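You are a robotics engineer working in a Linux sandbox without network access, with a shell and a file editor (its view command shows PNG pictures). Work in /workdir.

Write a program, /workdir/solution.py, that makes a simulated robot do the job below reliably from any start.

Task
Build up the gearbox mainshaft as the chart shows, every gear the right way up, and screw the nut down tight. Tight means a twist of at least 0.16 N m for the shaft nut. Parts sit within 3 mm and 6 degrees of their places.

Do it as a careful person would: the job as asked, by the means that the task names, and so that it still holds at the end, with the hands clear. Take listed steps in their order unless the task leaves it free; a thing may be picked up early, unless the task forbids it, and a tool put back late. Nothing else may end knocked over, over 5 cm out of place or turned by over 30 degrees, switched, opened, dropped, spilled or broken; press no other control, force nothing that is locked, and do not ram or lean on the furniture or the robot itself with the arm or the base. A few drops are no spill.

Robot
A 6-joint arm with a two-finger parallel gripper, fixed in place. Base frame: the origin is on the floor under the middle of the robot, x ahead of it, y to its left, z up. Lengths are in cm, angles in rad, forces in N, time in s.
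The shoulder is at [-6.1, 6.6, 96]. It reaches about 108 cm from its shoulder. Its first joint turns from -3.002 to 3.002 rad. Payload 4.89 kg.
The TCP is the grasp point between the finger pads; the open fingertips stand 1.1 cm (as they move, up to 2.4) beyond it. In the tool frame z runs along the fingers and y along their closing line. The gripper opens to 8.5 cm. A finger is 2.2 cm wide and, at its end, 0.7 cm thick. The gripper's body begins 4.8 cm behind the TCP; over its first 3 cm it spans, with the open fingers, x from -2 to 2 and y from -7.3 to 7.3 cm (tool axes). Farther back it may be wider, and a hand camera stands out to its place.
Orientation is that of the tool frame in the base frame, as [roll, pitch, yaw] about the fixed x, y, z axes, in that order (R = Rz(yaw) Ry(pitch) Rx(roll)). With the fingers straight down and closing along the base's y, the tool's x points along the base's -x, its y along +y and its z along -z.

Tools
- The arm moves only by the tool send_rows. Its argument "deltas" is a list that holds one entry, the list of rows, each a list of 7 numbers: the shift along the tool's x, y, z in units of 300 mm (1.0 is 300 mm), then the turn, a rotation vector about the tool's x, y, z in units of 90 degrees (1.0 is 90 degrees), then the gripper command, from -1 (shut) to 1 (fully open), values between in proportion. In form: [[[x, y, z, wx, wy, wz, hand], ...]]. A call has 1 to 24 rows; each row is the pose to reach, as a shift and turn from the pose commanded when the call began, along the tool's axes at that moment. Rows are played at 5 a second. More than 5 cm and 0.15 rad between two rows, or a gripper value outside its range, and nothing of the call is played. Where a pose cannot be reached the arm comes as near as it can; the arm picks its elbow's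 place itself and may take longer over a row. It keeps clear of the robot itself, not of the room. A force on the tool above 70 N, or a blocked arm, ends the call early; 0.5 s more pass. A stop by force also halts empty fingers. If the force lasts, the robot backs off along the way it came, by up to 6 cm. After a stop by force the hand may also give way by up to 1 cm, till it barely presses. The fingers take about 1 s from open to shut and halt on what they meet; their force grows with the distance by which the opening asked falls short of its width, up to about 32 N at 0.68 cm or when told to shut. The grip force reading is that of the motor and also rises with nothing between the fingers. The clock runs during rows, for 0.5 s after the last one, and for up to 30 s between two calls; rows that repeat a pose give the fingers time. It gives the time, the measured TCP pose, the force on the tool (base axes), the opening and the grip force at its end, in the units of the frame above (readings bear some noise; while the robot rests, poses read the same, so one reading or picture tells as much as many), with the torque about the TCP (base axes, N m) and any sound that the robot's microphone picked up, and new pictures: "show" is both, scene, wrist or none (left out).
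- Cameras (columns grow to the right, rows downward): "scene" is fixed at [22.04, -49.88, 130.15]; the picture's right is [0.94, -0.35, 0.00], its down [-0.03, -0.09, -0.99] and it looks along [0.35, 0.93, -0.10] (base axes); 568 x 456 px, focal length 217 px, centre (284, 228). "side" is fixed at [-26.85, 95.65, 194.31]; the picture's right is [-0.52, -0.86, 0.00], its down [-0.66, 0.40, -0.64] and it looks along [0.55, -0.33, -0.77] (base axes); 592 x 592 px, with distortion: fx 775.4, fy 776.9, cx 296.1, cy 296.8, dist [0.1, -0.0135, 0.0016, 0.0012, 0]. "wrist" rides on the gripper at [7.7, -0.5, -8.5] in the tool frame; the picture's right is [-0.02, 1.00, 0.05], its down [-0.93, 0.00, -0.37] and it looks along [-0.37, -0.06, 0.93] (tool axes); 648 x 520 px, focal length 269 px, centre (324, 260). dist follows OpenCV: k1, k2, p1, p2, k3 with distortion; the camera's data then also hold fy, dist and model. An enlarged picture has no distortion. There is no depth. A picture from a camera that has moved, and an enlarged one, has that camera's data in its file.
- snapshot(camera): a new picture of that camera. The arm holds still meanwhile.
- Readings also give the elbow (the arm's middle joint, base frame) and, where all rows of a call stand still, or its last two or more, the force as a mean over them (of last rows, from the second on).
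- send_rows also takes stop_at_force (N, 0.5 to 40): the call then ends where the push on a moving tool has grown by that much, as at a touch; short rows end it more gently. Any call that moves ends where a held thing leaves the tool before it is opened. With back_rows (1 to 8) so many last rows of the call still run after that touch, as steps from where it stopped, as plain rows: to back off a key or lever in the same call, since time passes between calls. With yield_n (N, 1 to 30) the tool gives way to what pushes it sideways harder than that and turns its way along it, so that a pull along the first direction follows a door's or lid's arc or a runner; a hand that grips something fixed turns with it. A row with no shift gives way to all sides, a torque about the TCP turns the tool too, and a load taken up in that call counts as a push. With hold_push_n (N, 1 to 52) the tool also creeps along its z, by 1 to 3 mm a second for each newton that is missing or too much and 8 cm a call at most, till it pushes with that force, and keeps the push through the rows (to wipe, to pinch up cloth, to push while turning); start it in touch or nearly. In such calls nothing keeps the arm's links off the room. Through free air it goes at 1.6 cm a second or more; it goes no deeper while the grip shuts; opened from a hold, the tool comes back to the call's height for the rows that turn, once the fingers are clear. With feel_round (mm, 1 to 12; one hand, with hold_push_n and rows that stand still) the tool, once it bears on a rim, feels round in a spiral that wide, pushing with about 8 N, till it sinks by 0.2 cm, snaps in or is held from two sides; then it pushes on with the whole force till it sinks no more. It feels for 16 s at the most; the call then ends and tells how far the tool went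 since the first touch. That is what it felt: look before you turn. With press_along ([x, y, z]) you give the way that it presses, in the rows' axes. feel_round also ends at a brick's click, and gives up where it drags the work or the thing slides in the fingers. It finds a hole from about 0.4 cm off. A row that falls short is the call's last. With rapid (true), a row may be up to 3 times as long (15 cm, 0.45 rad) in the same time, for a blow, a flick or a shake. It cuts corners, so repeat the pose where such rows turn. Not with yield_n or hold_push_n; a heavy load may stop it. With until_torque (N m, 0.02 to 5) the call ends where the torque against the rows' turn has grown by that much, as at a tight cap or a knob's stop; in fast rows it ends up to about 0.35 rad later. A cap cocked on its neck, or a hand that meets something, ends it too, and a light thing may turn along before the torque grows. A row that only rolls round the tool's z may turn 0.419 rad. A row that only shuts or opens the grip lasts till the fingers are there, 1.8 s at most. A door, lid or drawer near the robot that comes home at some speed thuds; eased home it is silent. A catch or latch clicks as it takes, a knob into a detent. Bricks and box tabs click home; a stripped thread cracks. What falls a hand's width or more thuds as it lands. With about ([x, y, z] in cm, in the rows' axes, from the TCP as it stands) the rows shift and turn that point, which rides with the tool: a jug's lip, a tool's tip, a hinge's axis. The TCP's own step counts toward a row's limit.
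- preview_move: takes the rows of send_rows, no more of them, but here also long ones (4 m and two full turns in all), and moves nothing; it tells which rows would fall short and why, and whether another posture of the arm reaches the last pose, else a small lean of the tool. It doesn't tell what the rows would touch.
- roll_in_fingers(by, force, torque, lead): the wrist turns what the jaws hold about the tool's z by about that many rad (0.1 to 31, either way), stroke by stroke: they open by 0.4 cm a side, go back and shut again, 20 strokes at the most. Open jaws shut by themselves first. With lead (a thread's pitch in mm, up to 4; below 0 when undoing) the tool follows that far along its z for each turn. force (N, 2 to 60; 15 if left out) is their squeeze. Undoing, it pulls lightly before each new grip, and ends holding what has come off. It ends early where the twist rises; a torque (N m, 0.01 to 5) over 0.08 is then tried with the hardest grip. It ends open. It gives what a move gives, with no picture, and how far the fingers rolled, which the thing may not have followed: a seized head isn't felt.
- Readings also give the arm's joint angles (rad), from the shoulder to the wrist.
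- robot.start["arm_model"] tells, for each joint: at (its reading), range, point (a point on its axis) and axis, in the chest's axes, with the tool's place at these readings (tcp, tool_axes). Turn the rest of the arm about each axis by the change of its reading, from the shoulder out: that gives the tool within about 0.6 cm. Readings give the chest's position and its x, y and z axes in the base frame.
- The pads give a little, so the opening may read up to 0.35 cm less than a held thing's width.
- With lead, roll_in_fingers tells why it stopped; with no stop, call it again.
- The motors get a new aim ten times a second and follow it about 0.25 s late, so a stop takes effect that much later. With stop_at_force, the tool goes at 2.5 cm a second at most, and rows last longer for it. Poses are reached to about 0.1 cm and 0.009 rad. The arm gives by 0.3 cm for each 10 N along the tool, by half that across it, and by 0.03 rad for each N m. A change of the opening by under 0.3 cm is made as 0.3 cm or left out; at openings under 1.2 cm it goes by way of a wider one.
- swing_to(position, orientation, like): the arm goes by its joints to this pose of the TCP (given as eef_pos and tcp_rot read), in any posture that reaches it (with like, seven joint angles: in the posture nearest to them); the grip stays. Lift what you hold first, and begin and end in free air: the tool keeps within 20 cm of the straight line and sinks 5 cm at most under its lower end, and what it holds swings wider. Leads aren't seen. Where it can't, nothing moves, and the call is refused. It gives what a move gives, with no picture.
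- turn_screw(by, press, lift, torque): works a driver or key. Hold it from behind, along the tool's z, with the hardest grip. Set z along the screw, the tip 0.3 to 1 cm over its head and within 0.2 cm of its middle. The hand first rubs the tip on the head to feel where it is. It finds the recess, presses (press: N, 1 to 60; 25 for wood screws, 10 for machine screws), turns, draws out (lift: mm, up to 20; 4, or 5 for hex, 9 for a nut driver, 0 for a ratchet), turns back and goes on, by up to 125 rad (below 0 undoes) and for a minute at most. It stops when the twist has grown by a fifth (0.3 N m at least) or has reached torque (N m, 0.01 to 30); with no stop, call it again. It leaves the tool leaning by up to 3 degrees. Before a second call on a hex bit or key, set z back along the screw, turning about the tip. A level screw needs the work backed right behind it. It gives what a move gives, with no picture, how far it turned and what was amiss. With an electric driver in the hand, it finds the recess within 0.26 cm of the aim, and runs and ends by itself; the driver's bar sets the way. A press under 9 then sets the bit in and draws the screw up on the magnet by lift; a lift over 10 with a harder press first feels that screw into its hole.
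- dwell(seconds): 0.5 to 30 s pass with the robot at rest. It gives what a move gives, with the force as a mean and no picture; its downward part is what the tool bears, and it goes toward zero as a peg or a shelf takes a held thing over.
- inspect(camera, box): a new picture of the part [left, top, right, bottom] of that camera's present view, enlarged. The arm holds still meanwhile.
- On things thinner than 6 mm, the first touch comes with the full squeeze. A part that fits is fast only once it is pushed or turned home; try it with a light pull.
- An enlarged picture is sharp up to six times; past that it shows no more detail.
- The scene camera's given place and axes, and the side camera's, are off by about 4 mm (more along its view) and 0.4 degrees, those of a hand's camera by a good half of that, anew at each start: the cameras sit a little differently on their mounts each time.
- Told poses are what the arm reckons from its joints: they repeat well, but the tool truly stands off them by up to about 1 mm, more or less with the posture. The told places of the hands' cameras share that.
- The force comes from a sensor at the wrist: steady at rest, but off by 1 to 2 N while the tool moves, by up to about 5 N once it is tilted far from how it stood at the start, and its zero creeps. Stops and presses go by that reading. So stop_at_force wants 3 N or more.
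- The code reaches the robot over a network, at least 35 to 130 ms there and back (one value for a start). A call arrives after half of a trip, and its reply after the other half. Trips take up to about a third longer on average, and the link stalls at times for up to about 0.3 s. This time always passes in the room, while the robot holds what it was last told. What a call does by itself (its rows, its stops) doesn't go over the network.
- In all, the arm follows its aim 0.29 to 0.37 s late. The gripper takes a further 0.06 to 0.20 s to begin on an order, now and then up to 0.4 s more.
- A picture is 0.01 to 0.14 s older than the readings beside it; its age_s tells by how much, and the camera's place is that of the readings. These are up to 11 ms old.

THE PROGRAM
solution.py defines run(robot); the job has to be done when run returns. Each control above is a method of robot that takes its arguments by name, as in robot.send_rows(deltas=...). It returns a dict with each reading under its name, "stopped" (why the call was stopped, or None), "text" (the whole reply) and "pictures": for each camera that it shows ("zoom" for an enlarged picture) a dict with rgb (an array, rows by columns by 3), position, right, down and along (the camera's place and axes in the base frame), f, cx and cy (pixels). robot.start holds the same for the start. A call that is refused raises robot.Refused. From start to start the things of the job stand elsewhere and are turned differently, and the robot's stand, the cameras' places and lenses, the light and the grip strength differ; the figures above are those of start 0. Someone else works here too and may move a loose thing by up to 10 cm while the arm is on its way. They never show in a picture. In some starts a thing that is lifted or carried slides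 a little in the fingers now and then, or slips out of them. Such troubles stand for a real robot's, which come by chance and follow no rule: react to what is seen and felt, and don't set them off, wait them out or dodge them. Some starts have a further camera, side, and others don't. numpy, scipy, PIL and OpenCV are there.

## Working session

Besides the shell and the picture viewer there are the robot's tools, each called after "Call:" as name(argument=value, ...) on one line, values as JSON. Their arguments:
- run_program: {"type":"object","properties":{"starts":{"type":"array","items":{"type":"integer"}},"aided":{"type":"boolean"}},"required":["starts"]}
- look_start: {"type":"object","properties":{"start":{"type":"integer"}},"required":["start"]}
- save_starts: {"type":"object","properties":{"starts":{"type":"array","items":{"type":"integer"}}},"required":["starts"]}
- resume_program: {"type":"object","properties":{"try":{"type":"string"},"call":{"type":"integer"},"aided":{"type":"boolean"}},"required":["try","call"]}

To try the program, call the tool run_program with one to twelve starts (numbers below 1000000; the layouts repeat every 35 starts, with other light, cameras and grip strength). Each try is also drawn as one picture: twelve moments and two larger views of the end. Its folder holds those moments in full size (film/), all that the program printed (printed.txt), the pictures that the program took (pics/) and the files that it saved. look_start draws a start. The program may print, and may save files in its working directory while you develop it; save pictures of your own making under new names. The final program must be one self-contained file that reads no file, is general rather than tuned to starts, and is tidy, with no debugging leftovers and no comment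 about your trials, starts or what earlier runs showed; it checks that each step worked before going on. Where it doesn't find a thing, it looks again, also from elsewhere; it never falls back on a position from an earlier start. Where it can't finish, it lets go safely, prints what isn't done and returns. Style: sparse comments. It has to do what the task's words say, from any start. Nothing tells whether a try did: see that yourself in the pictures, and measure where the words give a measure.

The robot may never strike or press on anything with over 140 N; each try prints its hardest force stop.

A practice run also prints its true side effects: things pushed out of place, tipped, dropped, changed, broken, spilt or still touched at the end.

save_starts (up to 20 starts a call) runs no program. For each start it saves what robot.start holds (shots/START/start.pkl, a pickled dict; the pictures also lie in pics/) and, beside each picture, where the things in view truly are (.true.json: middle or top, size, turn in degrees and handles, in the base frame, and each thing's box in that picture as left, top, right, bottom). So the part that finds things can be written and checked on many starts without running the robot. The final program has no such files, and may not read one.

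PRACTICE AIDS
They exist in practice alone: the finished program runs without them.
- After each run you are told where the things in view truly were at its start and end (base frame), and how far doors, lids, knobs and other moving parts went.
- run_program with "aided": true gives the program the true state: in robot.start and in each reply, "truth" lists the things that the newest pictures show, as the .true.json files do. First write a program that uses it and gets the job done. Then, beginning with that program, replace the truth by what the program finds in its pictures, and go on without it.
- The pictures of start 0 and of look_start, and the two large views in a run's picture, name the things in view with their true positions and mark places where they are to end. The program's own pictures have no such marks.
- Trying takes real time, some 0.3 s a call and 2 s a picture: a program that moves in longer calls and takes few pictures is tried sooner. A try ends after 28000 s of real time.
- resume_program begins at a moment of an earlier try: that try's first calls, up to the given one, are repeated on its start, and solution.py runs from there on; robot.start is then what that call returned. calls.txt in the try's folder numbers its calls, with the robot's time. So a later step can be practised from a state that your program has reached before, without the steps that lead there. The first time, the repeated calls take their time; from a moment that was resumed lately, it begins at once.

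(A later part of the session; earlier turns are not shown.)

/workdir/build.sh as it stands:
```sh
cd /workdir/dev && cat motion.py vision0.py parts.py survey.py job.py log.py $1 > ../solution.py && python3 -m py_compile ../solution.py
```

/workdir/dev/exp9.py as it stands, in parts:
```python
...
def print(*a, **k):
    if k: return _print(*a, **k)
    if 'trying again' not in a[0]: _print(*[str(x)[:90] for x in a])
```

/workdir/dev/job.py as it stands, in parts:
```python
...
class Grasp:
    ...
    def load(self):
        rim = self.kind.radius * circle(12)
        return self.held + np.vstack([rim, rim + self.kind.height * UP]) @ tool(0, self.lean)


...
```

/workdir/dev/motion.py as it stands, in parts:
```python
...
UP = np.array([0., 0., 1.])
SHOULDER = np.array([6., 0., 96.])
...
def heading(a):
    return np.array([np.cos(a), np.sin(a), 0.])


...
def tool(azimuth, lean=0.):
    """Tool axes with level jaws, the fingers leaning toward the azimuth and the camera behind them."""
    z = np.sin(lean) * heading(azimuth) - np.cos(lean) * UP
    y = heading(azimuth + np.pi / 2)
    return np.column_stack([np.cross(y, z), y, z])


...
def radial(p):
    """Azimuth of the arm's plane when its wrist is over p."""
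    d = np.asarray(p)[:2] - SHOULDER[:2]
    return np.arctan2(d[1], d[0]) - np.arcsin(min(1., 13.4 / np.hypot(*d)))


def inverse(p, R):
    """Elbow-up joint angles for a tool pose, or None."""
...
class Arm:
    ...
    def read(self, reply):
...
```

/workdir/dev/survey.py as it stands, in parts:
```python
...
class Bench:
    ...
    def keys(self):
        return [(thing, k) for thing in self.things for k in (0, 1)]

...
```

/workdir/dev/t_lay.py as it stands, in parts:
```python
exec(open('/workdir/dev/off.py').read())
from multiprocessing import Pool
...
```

```bash
cd /workdir && cat dev/vision0.py dev/tools.py
```

```text
class View:
    """A picture with its camera; mount is the camera's shift and turn off its told pose, screens are solids that may hide things."""

    def __init__(self, picture, mount=np.zeros(6), screens=()):
        self.screens = screens
        self.told = np.array(picture['position'], float), np.column_stack([picture[k] for k in ('right', 'down', 'along')])
        self.f, self.centre = picture['f'], np.array([picture['cx'], picture['cy']])
        self.size = np.array(picture['rgb'].shape[1::-1])
        self.rgb = cv2.GaussianBlur(np.float32(picture['rgb']), (0, 0), 0.7) + 20
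        self.adjust(mount)

    def adjust(self, mount):
        self.eye = self.told[0] + self.told[1] @ mount[:3]
        self.axes = self.told[1] @ Rot.from_rotvec(mount[3:]).as_matrix()

    def project(self, points):
        d = (points - self.eye) @ self.axes
        return self.centre + self.f * d[..., :2] / np.maximum(d[..., 2:], 1e-3)

    def scale(self, points):
        return self.f / np.maximum((points - self.eye) @ self.axes[:, 2], 1.)

    def shows(self, pixels, margin=2):
        return np.all((pixels > margin) & (pixels < self.size - margin), axis=-1)

    def sample(self, pixels):
        flat = np.float32(np.clip(pixels, -9, 9999)).reshape(-1, pixels.shape[-2], 2) - 0.5
        return cv2.remap(self.rgb, flat, None, cv2.INTER_LINEAR, borderMode=cv2.BORDER_REPLICATE).reshape(*pixels.shape[:-1], 3)

    def tones(self, points):
        pixels = self.project(points)
        return np.log(self.sample(pixels)), self.shows(pixels)

    def normals(self, points, tangents):
        pixels = self.project(points)
        way = self.project(points + 0.01 * tangents) - pixels
        return pixels, way[:, ::-1] * [1, -1] / (np.linalg.norm(way, axis=1, keepdims=True) + 1e-9)

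    def nearest_edges(self, pixels, normals, reach):
        """Offset along the normal, and strength, of the likeliest edge within reach of each pixel."""
        steps = np.arange(-int(reach.max()) - 3, int(reach.max()) + 4)
        line = pixels[:, None] + steps[:, None] * normals[:, None]
        strip = sum(self.sample(line + k * normals[:, None, ::-1] * [1, -1]) for k in (-1.2, 0, 1.2)) / 3
        slope = np.linalg.norm(strip[:, 2:] - strip[:, :-2], axis=-1)
        before, here, after = slope[:, :-2], slope[:, 1:-1], slope[:, 2:]
        strength = saturate(here / np.linalg.norm(strip[:, 2:-2], axis=-1)) * (here >= before) * (here > after)
        offset = steps[2:-2] + (after - before) / np.maximum(2 * (2 * here - before - after), 1e-3)
        best = np.arange(len(pixels)), (strength * np.maximum(1 - (offset / reach[:, None]) ** 2, 0)).argmax(1)
        return offset[best], strength[best] * (np.abs(offset[best]) < reach)


def saturate(contrast):
    return contrast ** 2 / (contrast ** 2 + 0.07 ** 2)


def circle(n):
    a = np.arange(n) * 2 * np.pi / n
    return np.c_[np.cos(a), np.sin(a), np.zeros(n)]


class Lathe:
    """A solid of revolution. Its profile runs (radius, height, edge weight) up the bore, over the top and down outside."""

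    def __init__(self, profile, hexagon=False):
        self.profile = np.array(profile, float)
        self.hexagon = hexagon
        self.reach = np.hypot(*self.profile[:, :2].T).max()

    def hides(self, points, eye):
        (r, z), (dr, dz) = self.profile[:, :2].T, (np.roll(self.profile, -1, 0) - self.profile)[:, :2].T
        ray = (eye - points) / np.linalg.norm(eye - points, axis=1, keepdims=True)
        rise = np.where(np.abs(ray[:, 2:]) < 1e-4, 1e-4, ray[:, 2:])
        slope = (ray[:, :2] / rise)[:, None]
        start, span = points[:, None, :2] + (z - points[:, 2:])[..., None] * slope, dz[:, None] * slope
        a, b, c = (span ** 2).sum(-1) - dr ** 2 + 1e-12, (start * span).sum(-1) - r * dr, (start ** 2).sum(-1) - r ** 2
        s = (-b + np.array([[[-1]], [[1]]]) * np.sqrt(np.maximum(b * b - a * c, 0))) / a
        return ((b * b > a * c) & (s > 0) & (s < 1) & ((z + s * dz - points[:, 2:]) / rise > 0.04)).any(axis=(0, 2))

    def outline(self, eye, n=72):
        """Visible edge points for an eye in the solid's own frame: points, tangents, weights, profile index."""
        pieces, ring, flats = [], circle(n), circle(12)[1::2]
        for k, ((r, z, weight), (r2, z2, weight2)) in enumerate(zip(self.profile, np.roll(self.profile, -1, 0))):
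            out = flats[(ring @ flats.T).argmax(1)] if self.hexagon and r > 1 else ring
            if weight > 0:
                pieces.append((r * ring / (ring * out).sum(1, keepdims=True) + z * UP, np.cross(UP, out), weight, k))
            if min(weight, weight2) >= 0 and z - z2 > 0.25 and not self.hexagon:
                s = np.linspace(0.1, 0.9, int(np.clip((z - z2) * n / 6, 3, n / 3)))[:, None]
                grazing = (r + (eye[2] - z) * (r2 - r) / (z2 - z)) / (np.hypot(*eye[:2]) + 1e-9)
                for sign in (-1, 1) if abs(grazing) < 0.95 else ():
                    side = heading(np.arctan2(eye[1], eye[0]) + sign * np.arccos(grazing))
                    way = (r2 - r) * side + (z2 - z) * UP
                    pieces.append(((r + 1e-3) * side + z * UP + s * way, way + 0 * s, 1, -1 - k))
        rows = np.vstack([np.c_[p, t, np.full((len(p), 2), (weight, k))] for p, t, weight, k in pieces])
        rows = rows[~self.hides(rows[:, :3], eye)]
        return rows[:, :3], rows[:, 3:6], rows[:, 6], rows[:, 7].astype(int)

    def seen(self, view, p, R, n=72):
        """The outline as far as it lies in the view, with its pixels and their normals."""
        points, tangents, weights, index = self.outline((view.eye - p) @ R, n)
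        pixels, normals = view.normals(p + points @ R.T, tangents @ R.T)
        keep = view.shows(pixels, 4)
        sight = (view.eye - p) / np.linalg.norm(view.eye - p)
        for shape, foot in view.screens:
            if np.linalg.norm(foot - p - max((foot - p) @ sight, 0) * sight) < shape.reach + self.reach:
                keep &= ~shape.hides(p + points @ R.T - foot, view.eye - foot)
        return points[keep], pixels[keep], normals[keep], weights[keep], index[keep]

    def support(self, view, p, R, shifts, slack):
        """How well the picture's edges bear the outline out, for each of many shifts."""
        points, _, normals, weights, _ = self.seen(view, p, R, 36)
        if not len(points):
            return np.zeros(len(shifts))
        points = p + points @ R.T
        pixels, step = view.project(points + shifts[:, None]), normals * np.maximum(slack * view.scale(points), 1)[:, None]
        a, b = view.sample(pixels - step), view.sample(pixels + step)
        return saturate(np.linalg.norm(a - b, axis=-1) / np.linalg.norm(a + b, axis=-1)) @ weights / weights.sum()

    def fit(self, views, p, R, freedom, reaches, mount=None):
        """Moves the solid till its outline lies on the pictures' edges; with a mount given, the camera too.
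        freedom holds the likely size of each shift and turn, along the solid's axes, and of the mount's six."""
        freedom = np.array(freedom, float)
        free, x = np.flatnonzero(freedom), np.zeros(len(freedom))

        def place(x):
            for view in views if mount is not None else ():
                view.adjust(mount + x[6:])
            return p + R @ x[:3], R @ Rot.from_rotvec(x[3:6]).as_matrix()

        def misses(x):
            at, axes = place(x)
            return np.concatenate([((view.project(at + points @ axes.T) - found) * normals).sum(1) / spread
                                   for view, points, found, normals, spread, _ in matches])

        for reach in reaches:
            matches, total = [], 0
            at, axes = place(x)
            for view in views:
                points, pixels, normals, weights, _ = self.seen(view, at, axes)
                if len(points):
                    window = np.maximum(reach * view.scale(at + points @ axes.T), 1.5)
                    offset, strength = view.nearest_edges(pixels, normals, window)
                    matches.append((view, points, pixels + offset[:, None] * normals, normals, window / 2, weights * strength))
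                    total += weights.sum()
            if not matches:
                return p, R, 0., x
            for _ in range(2):
                miss = misses(x)
                weight = np.concatenate([m[-1] for m in matches]) / (1 + miss ** 2 / 2) ** 2
                J = np.column_stack([(misses(x + 1e-3 * freedom * (np.arange(len(x)) == k)) - miss) / 1e-3 for k in free])
                H = J.T * weight / 10
                x[free] -= freedom[free] * np.linalg.solve(H @ J + np.eye(len(free)), H @ miss + x[free] / freedom[free])
        return *place(x), weight.sum() / total, x


def sheet(centre, half, pitch):
    """A level square of points."""
    steps = np.arange(-round(half / pitch), round(half / pitch) + 1) * pitch
    return centre + np.stack([*np.meshgrid(steps, steps), np.zeros((len(steps),) * 2)], axis=-1)


def annulus(inner, outer, pitch):
    r = np.linalg.norm(sheet(np.zeros(3), outer, pitch), axis=-1)
    kernel = np.float32((r >= inner) & (r <= outer))
    return kernel / kernel.sum()


def spread(image, kernel):
    return cv2.filter2D(np.float32(image), -1, kernel, borderType=cv2.BORDER_CONSTANT)


def spot_plate(views, height):
    """Where a hand-sized red patch lies amid green."""
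    points = sheet(np.r_[SHOULDER[:2], height], 115, 1.)
    total = np.zeros(points.shape[:2])
    for view in views:
        tones, shown = view.tones(points)
        r, g, b = np.moveaxis(tones - np.log(np.median(view.rgb / view.rgb[..., 1:2], axis=(0, 1))), -1, 0)
        red, green = shown & (r - g > 0.25), shown & (2 * g - r - b > 0.1) & (g - r > 0.05)
        around = annulus(11, 18, 1.)
        cover = spread(shown, around) + 0.1
        total += np.maximum(spread(red, annulus(0, 6, 1.)) - 3 * spread(red, around) / cover, 0) * spread(green, around) / cover
    return points[np.unravel_index(total.argmax(), total.shape)] if total.max() > 0.12 else None


def measure_plate(views, guess):
    """Middle of the plate's top and the way of its short side, by where its red ends in each view."""
    corners = np.array([(-1, -1, 0), (1, -1, 0), (1, 1, 0), (-1, 1, 0), (-1, -1, 0)]) * PLATE / 2
    rim = np.vstack([np.linspace(a, b, 12)[1:-1] for a, b in zip(corners, corners[1:])])
    inward = np.repeat([(0, 1, 0), (-1, 0, 0), (0, -1, 0), (1, 0, 0)], 10, axis=0)

    def place(middles, angle, slack):
        score = 0
        for view in views:
            (inner, shown), (outer, _) = (view.tones(middles[:, None] + (rim + step * inward) @ turned(angle).T) for step in (slack, -slack))
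            score += (shown * np.clip((inner - outer) @ [1, -1, 0] / 0.3, -1, 1)).mean(1) / len(views)
        return score.max(), angle, middles[score.argmax()]

    def refine(score, angle, middle):
        for half, rise, pitch, turn, slack in ((2, 4, 0.4, 6, 0.55), (0.6, 1.2, 0.12, 3, 0.2)):
            middles = middle + grid((-half, half), (-half, half), (-rise, rise), pitch=pitch)
            score, angle, middle = max(place(middles, angle + step, slack) for step in np.radians(np.linspace(-turn, turn, 9)))
        return score, angle, middle

    rough = sorted(place(sheet(guess, 6, 0.4).reshape(-1, 3), angle, 0.8) for angle in np.radians(np.arange(0, 180, 6)))
    score, angle, middle = max((refine(*choice) for choice in rough[-5:]), key=lambda choice: choice[0])
    return (middle, heading(angle) * np.sign(heading(angle) @ (middle - SHOULDER))) if score > 0.35 else None


def fit_shaft(wide, close, shaft):
    """The match, the shaft's foot and the camera's mount, from wide and close views from several sides."""
    def misses(x):
        top = shaft + 26 * UP + x[:3]
        for view in close:
            view.adjust(np.r_[x[3:], 0, 0, 0])
        return np.r_[np.ravel([(view.project(top) - seen) / view.scale(top) / 0.08 for view, seen in zip(close, sightings)]), x[3:] / 0.5]

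    fits = []
    for span, reach in ((1.8, 0.4), (1.2, 0.25), (0.6, 0.15)):
        sightings = []
        for view in close:
            shifts = sheet(np.zeros(3), span, 0.05).reshape(-1, 3) @ view.axes.T
            sightings.append(view.project(shaft + 26 * UP + shifts[SHAFT.support(view, shaft, LEVEL, shifts, 0.05).argmax()]))
        x = least_squares(misses, least_squares(misses, np.zeros(6), loss='soft_l1').x, loss='cauchy').x
        mount = np.r_[x[3:], 0, 0, 0]
        shaft, _, match, change = SHAFT.fit(wide + close, shaft + x[:3], LEVEL, [1, 1, 1, 0, 0, 0, 0.25, 0.25, 0.4] + [0.005] * 3,
                                            np.geomspace(reach, 0.04, 20), mount)
        fits.append((match, shaft, mount + change[6:]))
    return max(fits, key=lambda fit: fit[0])


def find_chart(views, shaft, way):
    """Middle of the white card's foot, behind the shaft, and the way it leans."""
    corners = np.array([(-21, 0), (21, 0), (21, 30), (-21, 30), (-21, 0)])
    rim = np.vstack([np.linspace(a, b, 12)[1:-1] for a, b in zip(corners, corners[1:])])
    inward = np.repeat([(0, 1), (-1, 0), (0, -1), (1, 0)], 10, axis=0)

    def place(feet, away, slack):
        face, score = np.array([np.cross(UP, away), 0.49 * away + 0.87 * UP]), 0
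        for view in views:
            (inner, shown), (outer, _) = (view.tones(feet[:, None] + (rim + step * inward) @ face) for step in (slack, -slack))
            score += (shown * np.clip((inner - outer)[..., ::2].mean(-1) / 0.2, -1, 1)).sum(1)
        return score.max(), feet[score.argmax()], away

    foot, away = shaft + 22 * way, way
    for half, pitch, turn, slack in ((36, 0.8, 36, 0.7), (2, 0.2, 4, 0.35)):
        feet = sheet(foot, half, pitch).reshape(-1, 3)
        feet = feet[np.abs((feet - foot) @ way) < 14]
        _, foot, away = max((place(feet, turned(angle) @ away, slack) for angle in np.radians(np.linspace(-turn, turn, 25))),
                            key=lambda choice: choice[0])
    return foot, away


def find_rail(views, seats, way):
    """Ends of the brown strip that runs along the given way under the seats of thin parts."""
    middle, ends = seats.mean(0) - 0.8 * UP, []
    for out in (-way, way):
        points = sheet(np.zeros(3), 3.2, 0.2) @ np.array([np.cross(out, UP), out, UP]) + middle + (((seats - middle) @ out).max() + 5) * out
        votes = 0
        for view in views:
            tones, shown = view.tones(points)
            warmth = tones[..., 0] - tones[..., 1]
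            beside = np.maximum(np.median(warmth[:, :6], axis=1), np.median(warmth[:, -6:], axis=1))
            votes += shown.all(1) * ((warmth[:, 9:-9] > beside[:, None] + 0.15).mean(1) - 0.3)
        ends.append(points[np.cumsum(votes).argmax()].mean(0) - 0.7 * out)
    return ends
import pickle, glob, json, sys, time, re
np.set_printoptions(suppress=True,precision=2,linewidth=200)
def pic(path):
    path=path.replace('.png','').replace('.json','')
    c=json.load(open(path+'.json')); c['rgb']=cv2.imread(path+'.png')[...,::-1].copy(); return c
def V(path,mount=np.zeros(6)):
    v=View(pic(path),mount); v.name=path.split('/')[-1][:-4]; return v
def canvas(v): return np.uint8(np.clip(v.rgb-20,0,255))[...,::-1].copy()
def dots(im,px,col=(255,0,255),r=1):
    for u in px:
        if np.all(np.abs(u)<3000): cv2.circle(im,(int((u[0]-.5)*16),int((u[1]-.5)*16)),int(r*16),col,-1,cv2.LINE_AA,4)
    return im
def overlay(v,shape,p,R=np.eye(3),im=None,col=(255,0,255)):
    im=canvas(v) if im is None else im
    cv2.putText(im,getattr(v,'name',''),(3,14),0,.5,(0,255,255),1)
    return dots(im,shape.seen(v,p,R)[1],col)
def montage(ims,out,cols=3,scale=1.0):
    ims=[cv2.resize(i,None,fx=scale,fy=scale,interpolation=cv2.INTER_AREA) for i in ims]
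    h=max(i.shape[0] for i in ims);w=max(i.shape[1] for i in ims)
    M=np.zeros((h*((len(ims)+cols-1)//cols),w*cols,3),np.uint8)
    for k,i in enumerate(ims): M[k//cols*h:k//cols*h+i.shape[0],k%cols*w:k%cols*w+i.shape[1]]=i
    cv2.imwrite(out,M)
def truth(s):
    T={}
    for c in ('side','wrist','scene'):
        for t in (lambda j: j['things'] if isinstance(j,dict) else j)(json.load(open(f'/workdir/shots/{s%35}/pics/000_{c}.true.json'))): T[(t['name'],tuple(t['centre']))]=t
    return list(T.values())
def profile_step(shape,cases,reach):
    """cases: (view,p,R). per-vertex (dr,dz,strength) and per-limb dr"""
    D={}
    for v,p,R in cases:
        pts,px,n,w,idx=shape.seen(v,p,R,144)
        if not len(pts): continue
        W=p+pts@R.T; sc=v.scale(W)
        o,st=v.nearest_edges(px,n,np.maximum(reach*sc,1.5))
        rad=pts*[1,1,0]; rad/=np.linalg.norm(rad,axis=1,keepdims=True)
        gr=((v.project(W+.01*rad@R.T)-px)*n).sum(1)/.01; gz=((v.project(W+.01*R[:,2])-px)*n).sum(1)/.01
        for k in set(idx): D.setdefault(k,[]).append(np.c_[gr,gz,o,st][idx==k])
    out={}
    for k,rows in D.items():
        M=np.vstack(rows); J=M[:,:2] if k>=0 else M[:,:1]; x=np.zeros(J.shape[1])
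        for _ in range(8):
            r=M[:,2]-J@x; w=M[:,3]/(1+r**2/2)**2
            x=np.linalg.solve((J.T*w)@J+100*np.eye(len(x)),(J.T*w)@M[:,2])
        out[k]=(x,w.mean(),len(M))
    return out
def kept(run):
    """entries of keep.pkl joined with their pictures"""
    import os
    if not os.path.exists(run+'/keep.pkl'): return []
    cams=[(f,json.load(open(f))) for f in sorted(glob.glob(run+'/pics/*_zoom.json'),key=lambda f:int(f.split('/')[-1].split('_')[0]))]
    out=[]; k=0
    with open(run+'/keep.pkl','rb') as f:
        while True:
            try: tag,cam,mount,p,R,w,clock,data=pickle.load(f)
            except EOFError: break
            j=next((j for j in range(k,len(cams)) if np.allclose(cams[j][1]['position'],cam['position'],atol=.011) and abs(cams[j][1]['cx']-cam['cx'])<.6 and abs(cams[j][1]['cy']-cam['cy'])<.6),None)
            if j is None: continue
            k=j+1; out.append(dict(tag=tag,cam=cam,mount=mount,p=p,R=R,w=w,clock=clock,data=data,file=cams[j][0][:-5]+'.png',run=run.split('/')[-1]))
    return out
def store(run):
    import shutil,os
    E=kept(run); d='/workdir/data/'+run.split('/')[-1]; os.makedirs(d,exist_ok=True)
    for e in E: e['file']=shutil.copy(e['file'],d)
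    pickle.dump(E,open(d+'/index.pkl','wb')); shutil.copy(run+'/log.txt',d); return len(E)
def stored(pattern='*',tag=None):
    return [e for f in sorted(glob.glob(f'/workdir/data/{pattern}/index.pkl')) for e in pickle.load(open(f,'rb')) if tag in (None,e['tag'])]
def EV(e):
    v=View(dict(e['cam'],rgb=cv2.imread(e['file'])[...,::-1].copy()),e['mount']); v.name='%s %.0f'%(e['run'],e['clock']); return v
```

```bash
cd /workdir && grep -n "TRAVEL STOPPED" runs/025_start79/log.txt | head -5 | cut -c1-700; grep -c "TRAVEL STOPPED" runs/025_start79/log.txt; echo; grep -n -B8 -m1 "TRAVEL STOPPED" runs/025_start79/log.txt | cut -c1-300; echo; grep -n "TRAVEL STOPPED" runs/025_start80/log.txt | head -3 | cut -c1-700; ls runs/025_start79 | head -20; ls runs/025_start79/pics | wc -l; grep -h "TRAVEL STOPPED" runs/*/log.txt | sed 's/.*g [0-9.]* //' | cut -c1-160 | sed 's/[0-9.]\+/N/g' | sort | uniq -c | sort -rn | head -20
```

```text
62: 614.1    TRAVEL STOPPED | F [ 0.9 -0.3  0. ] T [0.03, 0.1, 0.01] w 8.5 g 0.0 out of reach, approached as far as the arm can: row 6 (row 6: the arm would meet the robot's body; short by 0.4 cm and 0.122 rad)
63: 617.3    TRAVEL STOPPED | F [-0.5 -0.2  1. ] T [-0.01, -0.12, 0.01] w 8.5 g 0.0 out of reach, approached as far as the arm can: row 6 (row 6: the arm would meet the robot's body; short by 0.5 cm and 0.14 rad)
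64: 619.3    TRAVEL STOPPED | F [-0.2  0.1 -0.1] T [-0.02, -0.05, -0.02] w 8.5 g 0.1 out of reach, approached as far as the arm can: row 1 (row 1: the arm would meet the robot's body; short by 0.5 cm and 0.07 rad)
65: 621.2    TRAVEL STOPPED | F [-0.9 -0.2  0. ] T [0.02, -0.15, -0.02] w 8.5 g 0.0 out of reach, approached as far as the arm can: row 2 (row 2: the arm would meet the robot's body; short by 0.8 cm and 0.122 rad)
66: 623.3    TRAVEL STOPPED | F [-0.5 -0.6  0.7] T [0.08, -0.08, 0.01] w 8.5 g 0.0 out of reach, approached as far as the arm can: row 1 (row 1: the arm would meet the robot's body; short by 0.6 cm and 0.07 rad)
224

54- 504.3 size_up [85.03  9.28 73.96] fourth gear^ [84.44  9.16 80.06] tilt 94 m 0.18 e -0.48
55- 518.1 size_up [98.54  4.26 73.96] fourth gear^ [97.34  3.74 79.5 ] tilt 74 m 0.07 e -0.50
56- 542.7 size_up [67.27 24.5  73.96] fourth gear^ [66.48 21.6  79.51] tilt 70 m 0.21 e -0.24
57- 551.8 size_up [68.96 23.04 73.96] fourth gear^ [67.47 20.86 79.16] tilt 73 m 0.23 e -0.22
58- 560.8 size_up [71.74 17.77 73.96] fourth gear^ [70.33 20.55 78.89] tilt 91 m 0.16 e -0.33
59- 577.4 size_up [120.36 -35.78  73.96] fourth gear [119.76 -33.39  76.97] tilt 50 m 0.20 e -0.27
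60- 584.1 size_up [121.81 -34.29  73.96] fourth gear [121.28 -32.15  76.69] tilt 51 m 0.18 e -0.31
61- 593.0 size_up [ 96.74 -25.7   73.96] fourth gear^ [ 95.1  -27.18  76.19] tilt 70 m 0.28 e -0.15
62: 614.1    TRAVEL STOPPED | F [ 0.9 -0.3  0. ] T [0.03, 0.1, 0.01] w 8.5 g 0.0 out of reach, approached as far as the arm can: row 6 (row 6: the arm would meet the robot's body; short by 0.4 cm and 0.122 rad)

33: 134.1    TRAVEL STOPPED | F [-3.5  5.8 -6.4] T [-0.33, 0.02, -0.62] w 4.49 g 38.2 out of reach, approached as far as the arm can: row 23 (row 23: the arm would meet the robot's body; short by 0.6 cm and 0.017 rad)
39: 137.8    TRAVEL STOPPED | F [-3.3  6.  -6.1] T [-0.33, 0.08, -0.63] w 4.49 g 38.6 out of reach, approached as far as the arm can: row 5 (row 5: the arm would meet the robot's body; short by 2.9 cm and 0.035 rad)
45: 141.3    TRAVEL STOPPED | F [-3.1  5.6 -6. ] T [-0.32, 0.08, -0.59] w 4.49 g 38.0 out of reach, approached as far as the arm can: row 3 (row 3: the arm would meet the robot's body; short by 2.6 cm and 0.035 rad)
calls.txt
film
film.png
keep.pkl
log.txt
pics
printed.txt
solution.py
746
    345 out of reach, approached as far as the arm can: row N (row N: the arm would meet the robot's body; short by N cm and N rad)
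      9 heard: thud stopped in row N: the held thing left the tool; the commanded pose is now the measured one
      7 hardest press of base, trunk or arm so far: N N
      4  N    TRAVEL STOPPED | F [N N N] T [-N, N, N] w N g N
      3  N    TRAVEL STOPPED | F [-N -N -N] T [N, -N, N] w N g N
      3  N    TRAVEL STOPPED | F [ N -N  N] T [N, N, N] w N g N
      2 hardest press of base, trunk or arm so far: N N stops so far: N
      2 N    TRAVEL STOPPED | F [ N -N -N] T [N, -N, N] w N g N
      2 N    TRAVEL STOPPED | F [ N  N -N] T [-N, -N, -N] w N g N
      2  N    TRAVEL STOPPED | F [ N -N  N] T [-N, N, N] w N g N
      2  N    TRAVEL STOPPED | F [ N  N -N] T [-N, -N, -N] w N g N
      1 stopped in row N: the held thing left the tool; the commanded pose is now the measured one
      1 N    TRAVEL STOPPED | F [-N -N -N] T [N, -N, N] w N g N
      1 N    TRAVEL STOPPED | F [-N -N -N] T [N, -N, -N] w N g N
      1 N    TRAVEL STOPPED | F [ N -N  N] T [N, N, N] w N g N
      1 N    TRAVEL STOPPED | F [ N -N  N] T [-N, N, N] w N g N
      1 N    TRAVEL STOPPED | F [ N  N -N] T [-N, N, -N] w N g N
      1 N    TRAVEL STOPPED | F [ N  N -N ] T [-N, N, -N] w N g N
      1  N    TRAVEL STOPPED | F [N  N N] T [-N, N, N] w N g N
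      1  N    TRAVEL STOPPED | F [-N -N  N] T [N, -N, N] w N g N
```

```bash
cd /workdir && grep -l "would meet" runs/*/log.txt; head -5 runs/025_start80/calls.txt | cut -c1-300; awk '$0~/13[0-9]\.[0-9]/' runs/025_start80/calls.txt | head -8 | cut -c1-300; ls runs/025_start80/film runs/025_start79/film; python3 -c "
import pickle
s=pickle.load(open('shots/0/start.pkl','rb')); print(s.keys()); print(s['arm_model']); print(s['text'][:1500])"
```

```text
runs/017_start24/log.txt
runs/023_start79/log.txt
runs/025_start79/log.txt
runs/025_start80/log.txt
1 2.4 s send_rows
2 2.4 s snapshot
3 4.8 s send_rows
4 4.8 s snapshot
5 9.7 s send_rows
88 134.1 s send_rows
89 135.4 s send_rows
90 137.8 s send_rows
91 139.3 s send_rows
runs/025_start79/film:
00_0s.png
01_65s.png
02_103s.png
03_185s.png
04_312s.png
05_443s.png
06_679s.png
07_882s.png
08_1092s.png
09_1354s.png
10_1590s.png
11_1893s.png

runs/025_start80/film:
00_0s.png
01_27s.png
02_57s.png
03_81s.png
04_99s.png
05_128s.png
06_151s.png
07_191s.png
08_229s.png
09_304s.png
10_360s.png
11_444s.png
dict_keys(['stopped', 'text', 'clock', 'eef_pos', 'tcp_rot', 'contact_force', 'wrist_torque', 'gripper_width', 'grasp_force', 'joint angles', 'elbow', 'chest position', 'chest axes', 'pictures', 'arm_model'])
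{'at': [1.06954, -0.18832, 0.0, 1.51599, 1.32523, 1.57167, 1.06797], 'range': [[-2.96706, 2.96706], [-1.65806, 1.95477], [0.0, 0.0], [0.03491, 2.86234], [-1.15192, 4.76475], [-2.96706, 2.96706], [-3.05433, 3.05433]], 'point': [[6.0, 0.0, 0.0], [-6.1, 6.63, 0.0], [-6.1, 6.63, 0.0], [1.56, -6.64, 41.75], [19.84, 26.73, 51.19], [8.71, 32.83, 51.19], [13.51, 41.57, 41.16]], 'axis': [[0.0, 0.0, 1.0], [-0.877, 0.4805, 0.0], [0.0, 0.0, 0.0], [-0.877, 0.4805, 0.0], [0.877, -0.4805, 0.0], [-0.4805, -0.877, 0.0025], [-0.0004, -0.0026, -1.0]], 'slides': [False, False, False, False, False, False, False], 'tcp': [13.5, 41.54, 26.96], 'tool_axes': [[-1.0, -0.0016, 0.0004], [-0.0016, 1.0, -0.0026], [-0.0004, -0.0026, -1.0]]}
clock: 0.0
eef_pos: [13.5, 41.52, 122.97]
tcp_rot: [-3.14, 0.0, -3.14]
contact_force: [0.0, 0.0, 0.0]
wrist_torque: [0.0, 0.0, 0.0]
gripper_width: 8.51
grasp_force: 0.1
joint angles: [1.07, -0.188, 0.0, 1.517, 1.325, 1.573, 1.068]
elbow: [1.61, -6.62, 137.68]
chest position: [-0.0, 0.01, 96.01]
chest axes: [[1.0, -0.0001, 0.0], [0.0001, 1.0, 0.0], [0.0, 0.0, 1.0]]
```

View /workdir/runs/025_start79/film.png

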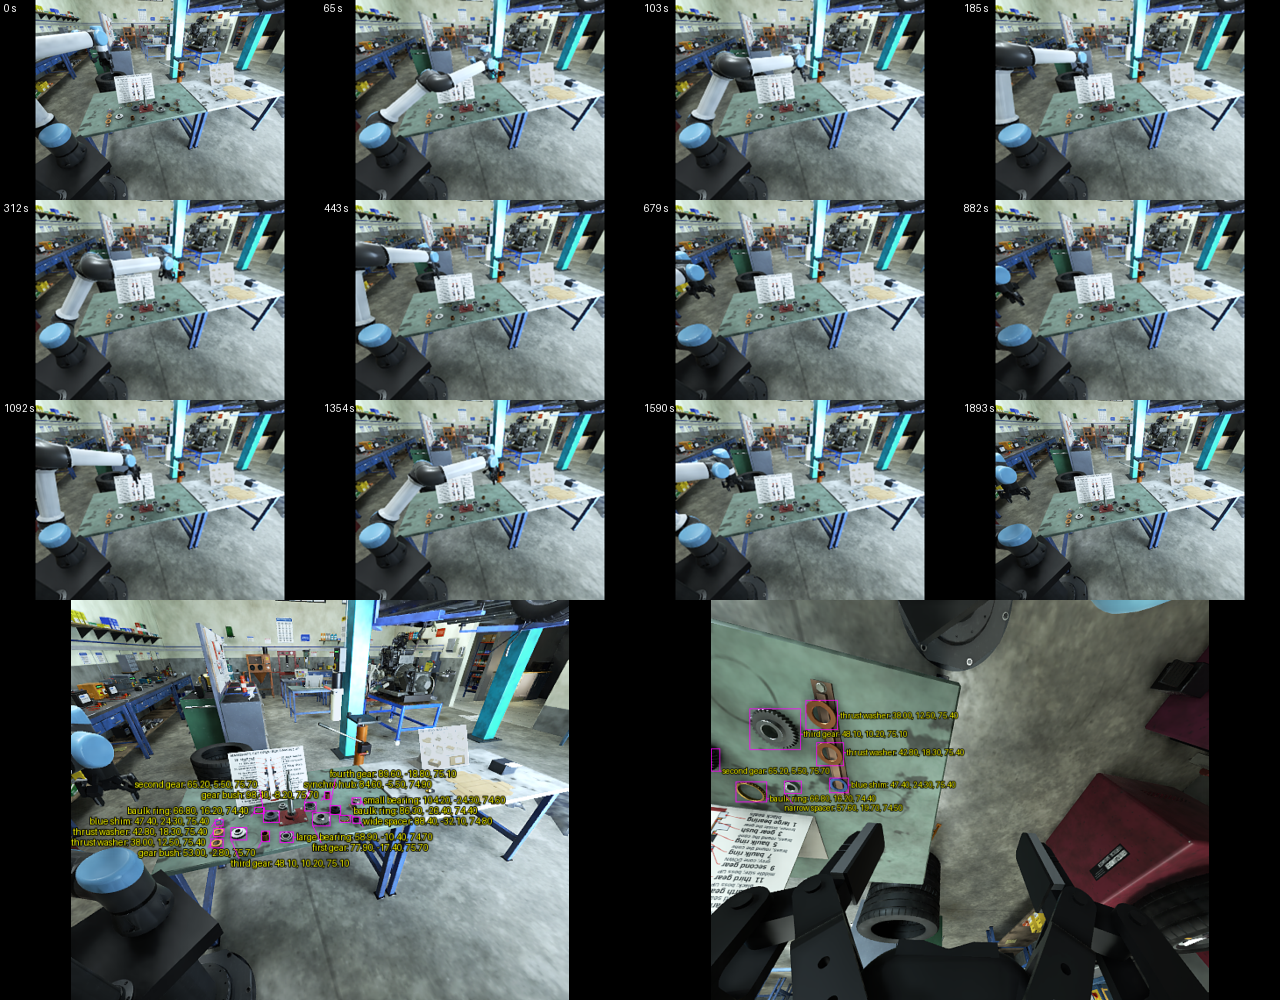

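```bash
cd /workdir && cat > dev/exp11.py <<'EOF'

def run(robot):
    arm = Arm(robot); rng = np.random.default_rng(int(robot.start['pictures']['scene']['rgb'].sum())); out = []
    t0 = _time.time()
    while len(out) < 900:
        p = SHOULDER * [1, 1, 0] + rng.uniform(12, 85) * heading(rng.uniform(-0.6, 2.2)) + rng.uniform(75, 130) * UP
        R = tool(radial(p) + rng.uniform(-3.1, 3.1), rng.uniform(-0.3, 1.3))
        q = inverse(p, R)
        if q is None: continue
        qs = np.linspace(arm.q, q, 25)[1:]
        rows = [[*(arm.R.T @ (p - arm.p) / 30), *(Rot.from_matrix(arm.R.T @ R).as_rotvec() / (np.pi / 2)), 1.] for p, R, _ in map(forward, qs)]
        try: r = robot.preview_move(deltas=[np.array(rows).tolist()])
        except robot.Refused as e: r = dict(text='REFUSED ' + str(e))
        out.append((qs, r['text']))
        if len(out) == 1: print(r)
    _pk.dump((out, arm.eye, arm.eye_axes), open('prev.pkl', 'wb'))
EOF
sh build.sh exp11.py
```

```text
(no output)
```

Call:
run_program(starts=[79], aided=true)

```text
start 79: the program ran to its end; ended at 63 s after 900 calls; force stops 0; side effects: none; picture: runs/026_start79/film.png
truly, at the start (base frame, cm): large bearing middle [58.9, -10.4, 74.7], turned 83.0 degrees; thrust washer middle [38.0, 12.5, 75.4], turned -40.0 degrees; gear bush middle [98.4, -8.2, 75.7], turned -4.0 degrees; first gear middle [77.9, -17.4, 75.7], turned -179.0 degrees; baulk ring middle [66.8, 16.2, 74.4], turned 156.0 degrees; synchro hub middle [84.6, -5.5, 74.9], turned -21.0 degrees; baulk ring middle [86.3, -26.4, 74.4], turned 174.0 degrees; gear bush middle [53.0, -2.8, 75.7], turned -112.0 degrees; second gear middle [65.2, 5.5, 75.7], turned -83.0 degrees; thrust washer middle [42.8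, 18.3, 75.4], turned -39.0 degrees; third gear middle [48.1, 10.2, 75.1], turned -25.0 degrees; wide spacer middle [88.4, -32.1, 74.8], turned 168.0 degrees; fourth gear middle [89.6, -18.8, 75.1], turned 154.0 degrees; blue shim middle [47.4, 24.3, 75.4], turned -40.0 degrees; small bearing middle [104.2, -24.3, 74.6], turned 146.0 degrees; narrow spacer middle [57.6, 19.7, 74.5], turned 13.0 degrees
truly, at the end (base frame, cm): large bearing middle [58.9, -10.4, 74.7], turned 83.0 degrees; thrust washer middle [38.0, 12.5, 75.4], turned -40.0 degrees; gear bush middle [98.4, -8.2, 75.7], turned -4.0 degrees; first gear middle [77.9, -17.4, 75.7], turned -179.0 degrees; baulk ring middle [66.8, 16.2, 74.4], turned 156.0 degrees; synchro hub middle [84.6, -5.5, 74.9], turned -21.0 degrees; baulk ring middle [86.3, -26.4, 74.4], turned 174.0 degrees; gear bush middle [53.0, -2.8, 75.7], turned -112.0 degrees; second gear middle [65.2, 5.5, 75.7], turned -83.0 degrees; thrust washer middle [42.8, 18.3, 75.4], turned -39.0 degrees; third gear middle [48.1, 10.2, 75.1], turned -25.0 degrees; wide spacer middle [88.4, -32.1, 74.8], turned 168.0 degrees; fourth gear middle [89.6, -18.8, 75.1], turned 154.0 degrees; blue shim middle [47.4, 24.3, 75.4], turned -40.0 degrees; small bearing middle [104.2, -24.3, 74.6], turned 146.0 degrees; narrow spacer middle [57.6, 19.7, 74.5], turned 13.0 degrees
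{'stopped': None, 'text': 'every row is in reach', 'every row is in reach': '', 'truth': [{'name': 'large bearing', 'centre': [58.9, -10.4, 74.7], 'size': [5.8, 5.8, 1.4], 'yaw': 83.0, 'tilt': 0, 'foot_top_z': [74.0, 75.4]}, {'name': 'thrust washer', 'centre': [38.0, 12.5, 75.4], 'size': [4.8, 4.8, 0.4], 'yaw': -40.0, 'tilt': 0, 'foot_top_z': [75.2, 75.6]}, {'name': 'gear bush', 'centre': [98.4, -8.2, 75.7], 'size': [3.4, 3.4, 3.4], 'yaw': -4.0, 'tilt': 0, 'foot_top_z': [74.0, 77.4]}, {'name': 'first gear', 'centre': [77.9, -17.4, 75.7], 'size': [9.1, 9.1, 3.4], 'yaw': -179.0, 'tilt': 0, 'foot_top_z': [74.0, 77.3]}, {'name': 'baulk ring', 'centre': [66.8, 16.2, 74.4], 'size': [5.3, 5.3, 0.8], 'yaw': 156.0, 'tilt': 0, 'foot_top_z': [74.0, 74.8]}, {'name': 'synchro hub', 'centre': [84.6, -5.5, 74.9], 'size': [6.4, 6.4, 1.8], 'yaw': -21.0, 'tilt': 0, 'foot_top_z': [74.0, 75.8]}, {'name': 'baulk ring', 'centre': [86.3, -26.4, 74.4], 'size': [5.3, 5.3, 0.8], 'yaw': 174.0, 'tilt': 0, 'foot_top_z': [74.0, 74.8]}, {'name': 'gear bush', 'centre': [53.0, -2.8, 75.7], 'size': [3.4, 3.4, 3.4], 'yaw': -112.0, 'tilt': 0, 'foot_top_z': [74.0, 77.4]}, {'name': 'second gear', 'centre': [65.2, 5.5, 75.7], 'size': [7.9, 7.9, 3.4], 'yaw': -83.0, 'tilt': 0, 'foot_top_z': [74.0, 77.3]}, {'name': 'thrust washer', 'centre': [42.8, 18.3, 75.4], 'size': [4.8, 4.8, 0.4], 'yaw': -39.0, 'tilt': 0, 'foot_top_z': [75.2, 75.6]}, {'name': 'third gear', 'centre': [48.1, 10.2, 75.1], 'size': [7.1, 7.1, 2.2], 'yaw': -25.0, 'tilt': 0, 'foot_top_z': [74.0, 76.2]}, {'name': 'wide spacer', 'centre': [88.4, -32.1, 74.8], 'size': [3.2, 3.2, 1.6], 'yaw': 168.0, 'tilt': 0, 'foot_top_z': [74.0, 75.6]}, {'name': 'fourth gear', 'centre': [89.6, -18.8, 75.1], 'size': [6.1, 6.1, 2.2], 'yaw': 154.0, 'tilt': 0, 'foot_top_z':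 [74.0, 76.2]}, {'name': 'blue shim', 'centre': [47.4, 24.3, 75.4], 'size': [3.8, 3.8, 0.4], 'yaw': -40.0, 'tilt': 0, 'foot_top_z': [75.2, 75.6]}, {'name': 'small bearing', 'centre': [104.2, -24.3, 74.6], 'size': [4.7, 4.7, 1.2], 'yaw': 146.0, 'tilt': 0, 'foot_top_z': [74.0, 75.2]}, {'name': 'narrow spacer', 'centre': [57.6, 19.7, 74.5], 'size': [2.8, 2.8, 1.0], 'yaw': 13.0, 'tilt': 0, 'foot_top_z': [74.0, 75.0]}], 'pictures': {}}
```

```bash
cd /workdir && cat > /tmp/a.py <<'EOF'
exec(open('/workdir/dev/off.py').read())
out,eye,ax=pickle.load(open('runs/026_start79/prev.pkl','rb'))
print(Counter(re.sub(r'[0-9.]+','N',re.sub(r'rows? [0-9, to]+','rows ',t))[:250] for _,t in out).most_common(12))
for qs,t in [o for o in out if 'meet' in o[1]][:6]: print(t[:400])
EOF
python3 /tmp/a.py
```

```text
[('every row is in reach', 711), ('would fall short: rows (rows : joint N at its end (N is at the shoulder); short by N cm and N rad; another posture of the arm reaches the last pose)', 63), ("would fall short: rows (rows : the arm would meet the robot's body; short by N cm and N rad; another posture of the arm reaches the last pose)", 52), ("would fall short: rows (rows : the arm would meet the robot's body; short by N cm and N rad; no clear posture reaches the last pose from here; it does with the tool turned by [-N, N, N] rad about the base axes)", 14), ("would fall short: rows (rows : the arm would meet the robot's body; short by N cm and N rad; no clear posture reaches the last pose from here; it does with the tool turned by [-N, N, -N] rad about the base axes)", 12), ("would fall short: rows (rows : the arm would meet the robot's body; short by N cm and N rad; no clear posture reaches the last pose from here; it does with the tool turned by [-N, -N, N] rad about the base axes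)", 10), ("would fall short: rows (rows : the arm would meet the robot's body; short by N cm and N rad; no clear posture reaches the last pose from here; it does with the tool turned by [N, N, -N] rad about the base axes)", 8), ("would fall short: rows (rows : the arm would meet the robot's body; short by N cm and N rad; no clear posture reaches the last pose from here; it does with the tool turned by [N, N, N] rad about the base axes)", 7), ("would fall short: rows (rows : the arm would meet the robot's body; short by N cm and N rad; no clear posture reaches the last pose from here)", 6), ("would fall short: rows (rows : the arm would meet the robot's body; short by N cm and N rad; no clear posture reaches the last pose from here; it does with the tool turned by [-N, -N, -N] rad about the base axes)", 6), ("would fall short: rows (rows : the arm would meet the robot's body; short by N cm and N rad; no clear posture reaches the last pose from here; it does with the tool turned by [N, -N, N] rad about the base axes)", 3), ("would fall short: rows (rows : the arm would meet the robot's body; short by N cm and N rad; no clear posture reaches the last pose from here; it does with the tool turned by [N, -N, -N] rad about the base axes)", 3)]
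would fall short: row 24 (row 24: the arm would meet the robot's body; short by 1.3 cm and 0.14 rad; no clear posture reaches the last pose from here; it does with the tool turned by [0.244, -0.087, 0.052] rad about the base axes)
would fall short: row 18, 19, 20, 21, 22, 23, 24 (row 18: the arm would meet the robot's body; short by 2.0 cm and 0.07 rad; another posture of the arm reaches the last pose)
would fall short: row 13, 14, 15, 16, 17, 18, 19, 20, 21, 22, 23, 24 (row 13: the arm would meet the robot's body; short by 0.4 cm and 0.017 rad; no clear posture reaches the last pose from here; it does with the tool turned by [0.209, -0.052, -0.157] rad about the base axes)
would fall short: row 17, 18, 19, 20, 21, 22, 23, 24 (row 17: the arm would meet the robot's body; short by 1.5 cm and 0.035 rad; no clear posture reaches the last pose from here; it does with the tool turned by [0.157, 0.209, 0.0] rad about the base axes)
would fall short: row 22, 23, 24 (row 22: the arm would meet the robot's body; short by 0.9 cm and 0.017 rad; another posture of the arm reaches the last pose)
would fall short: row 15, 16, 17, 18, 19, 20, 21, 22, 23, 24 (row 15: the arm would meet the robot's body; short by 0.6 cm and 0.017 rad; no clear posture reaches the last pose from here; it does with the tool turned by [0.244, -0.105, 0.017] rad about the base axes)
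```

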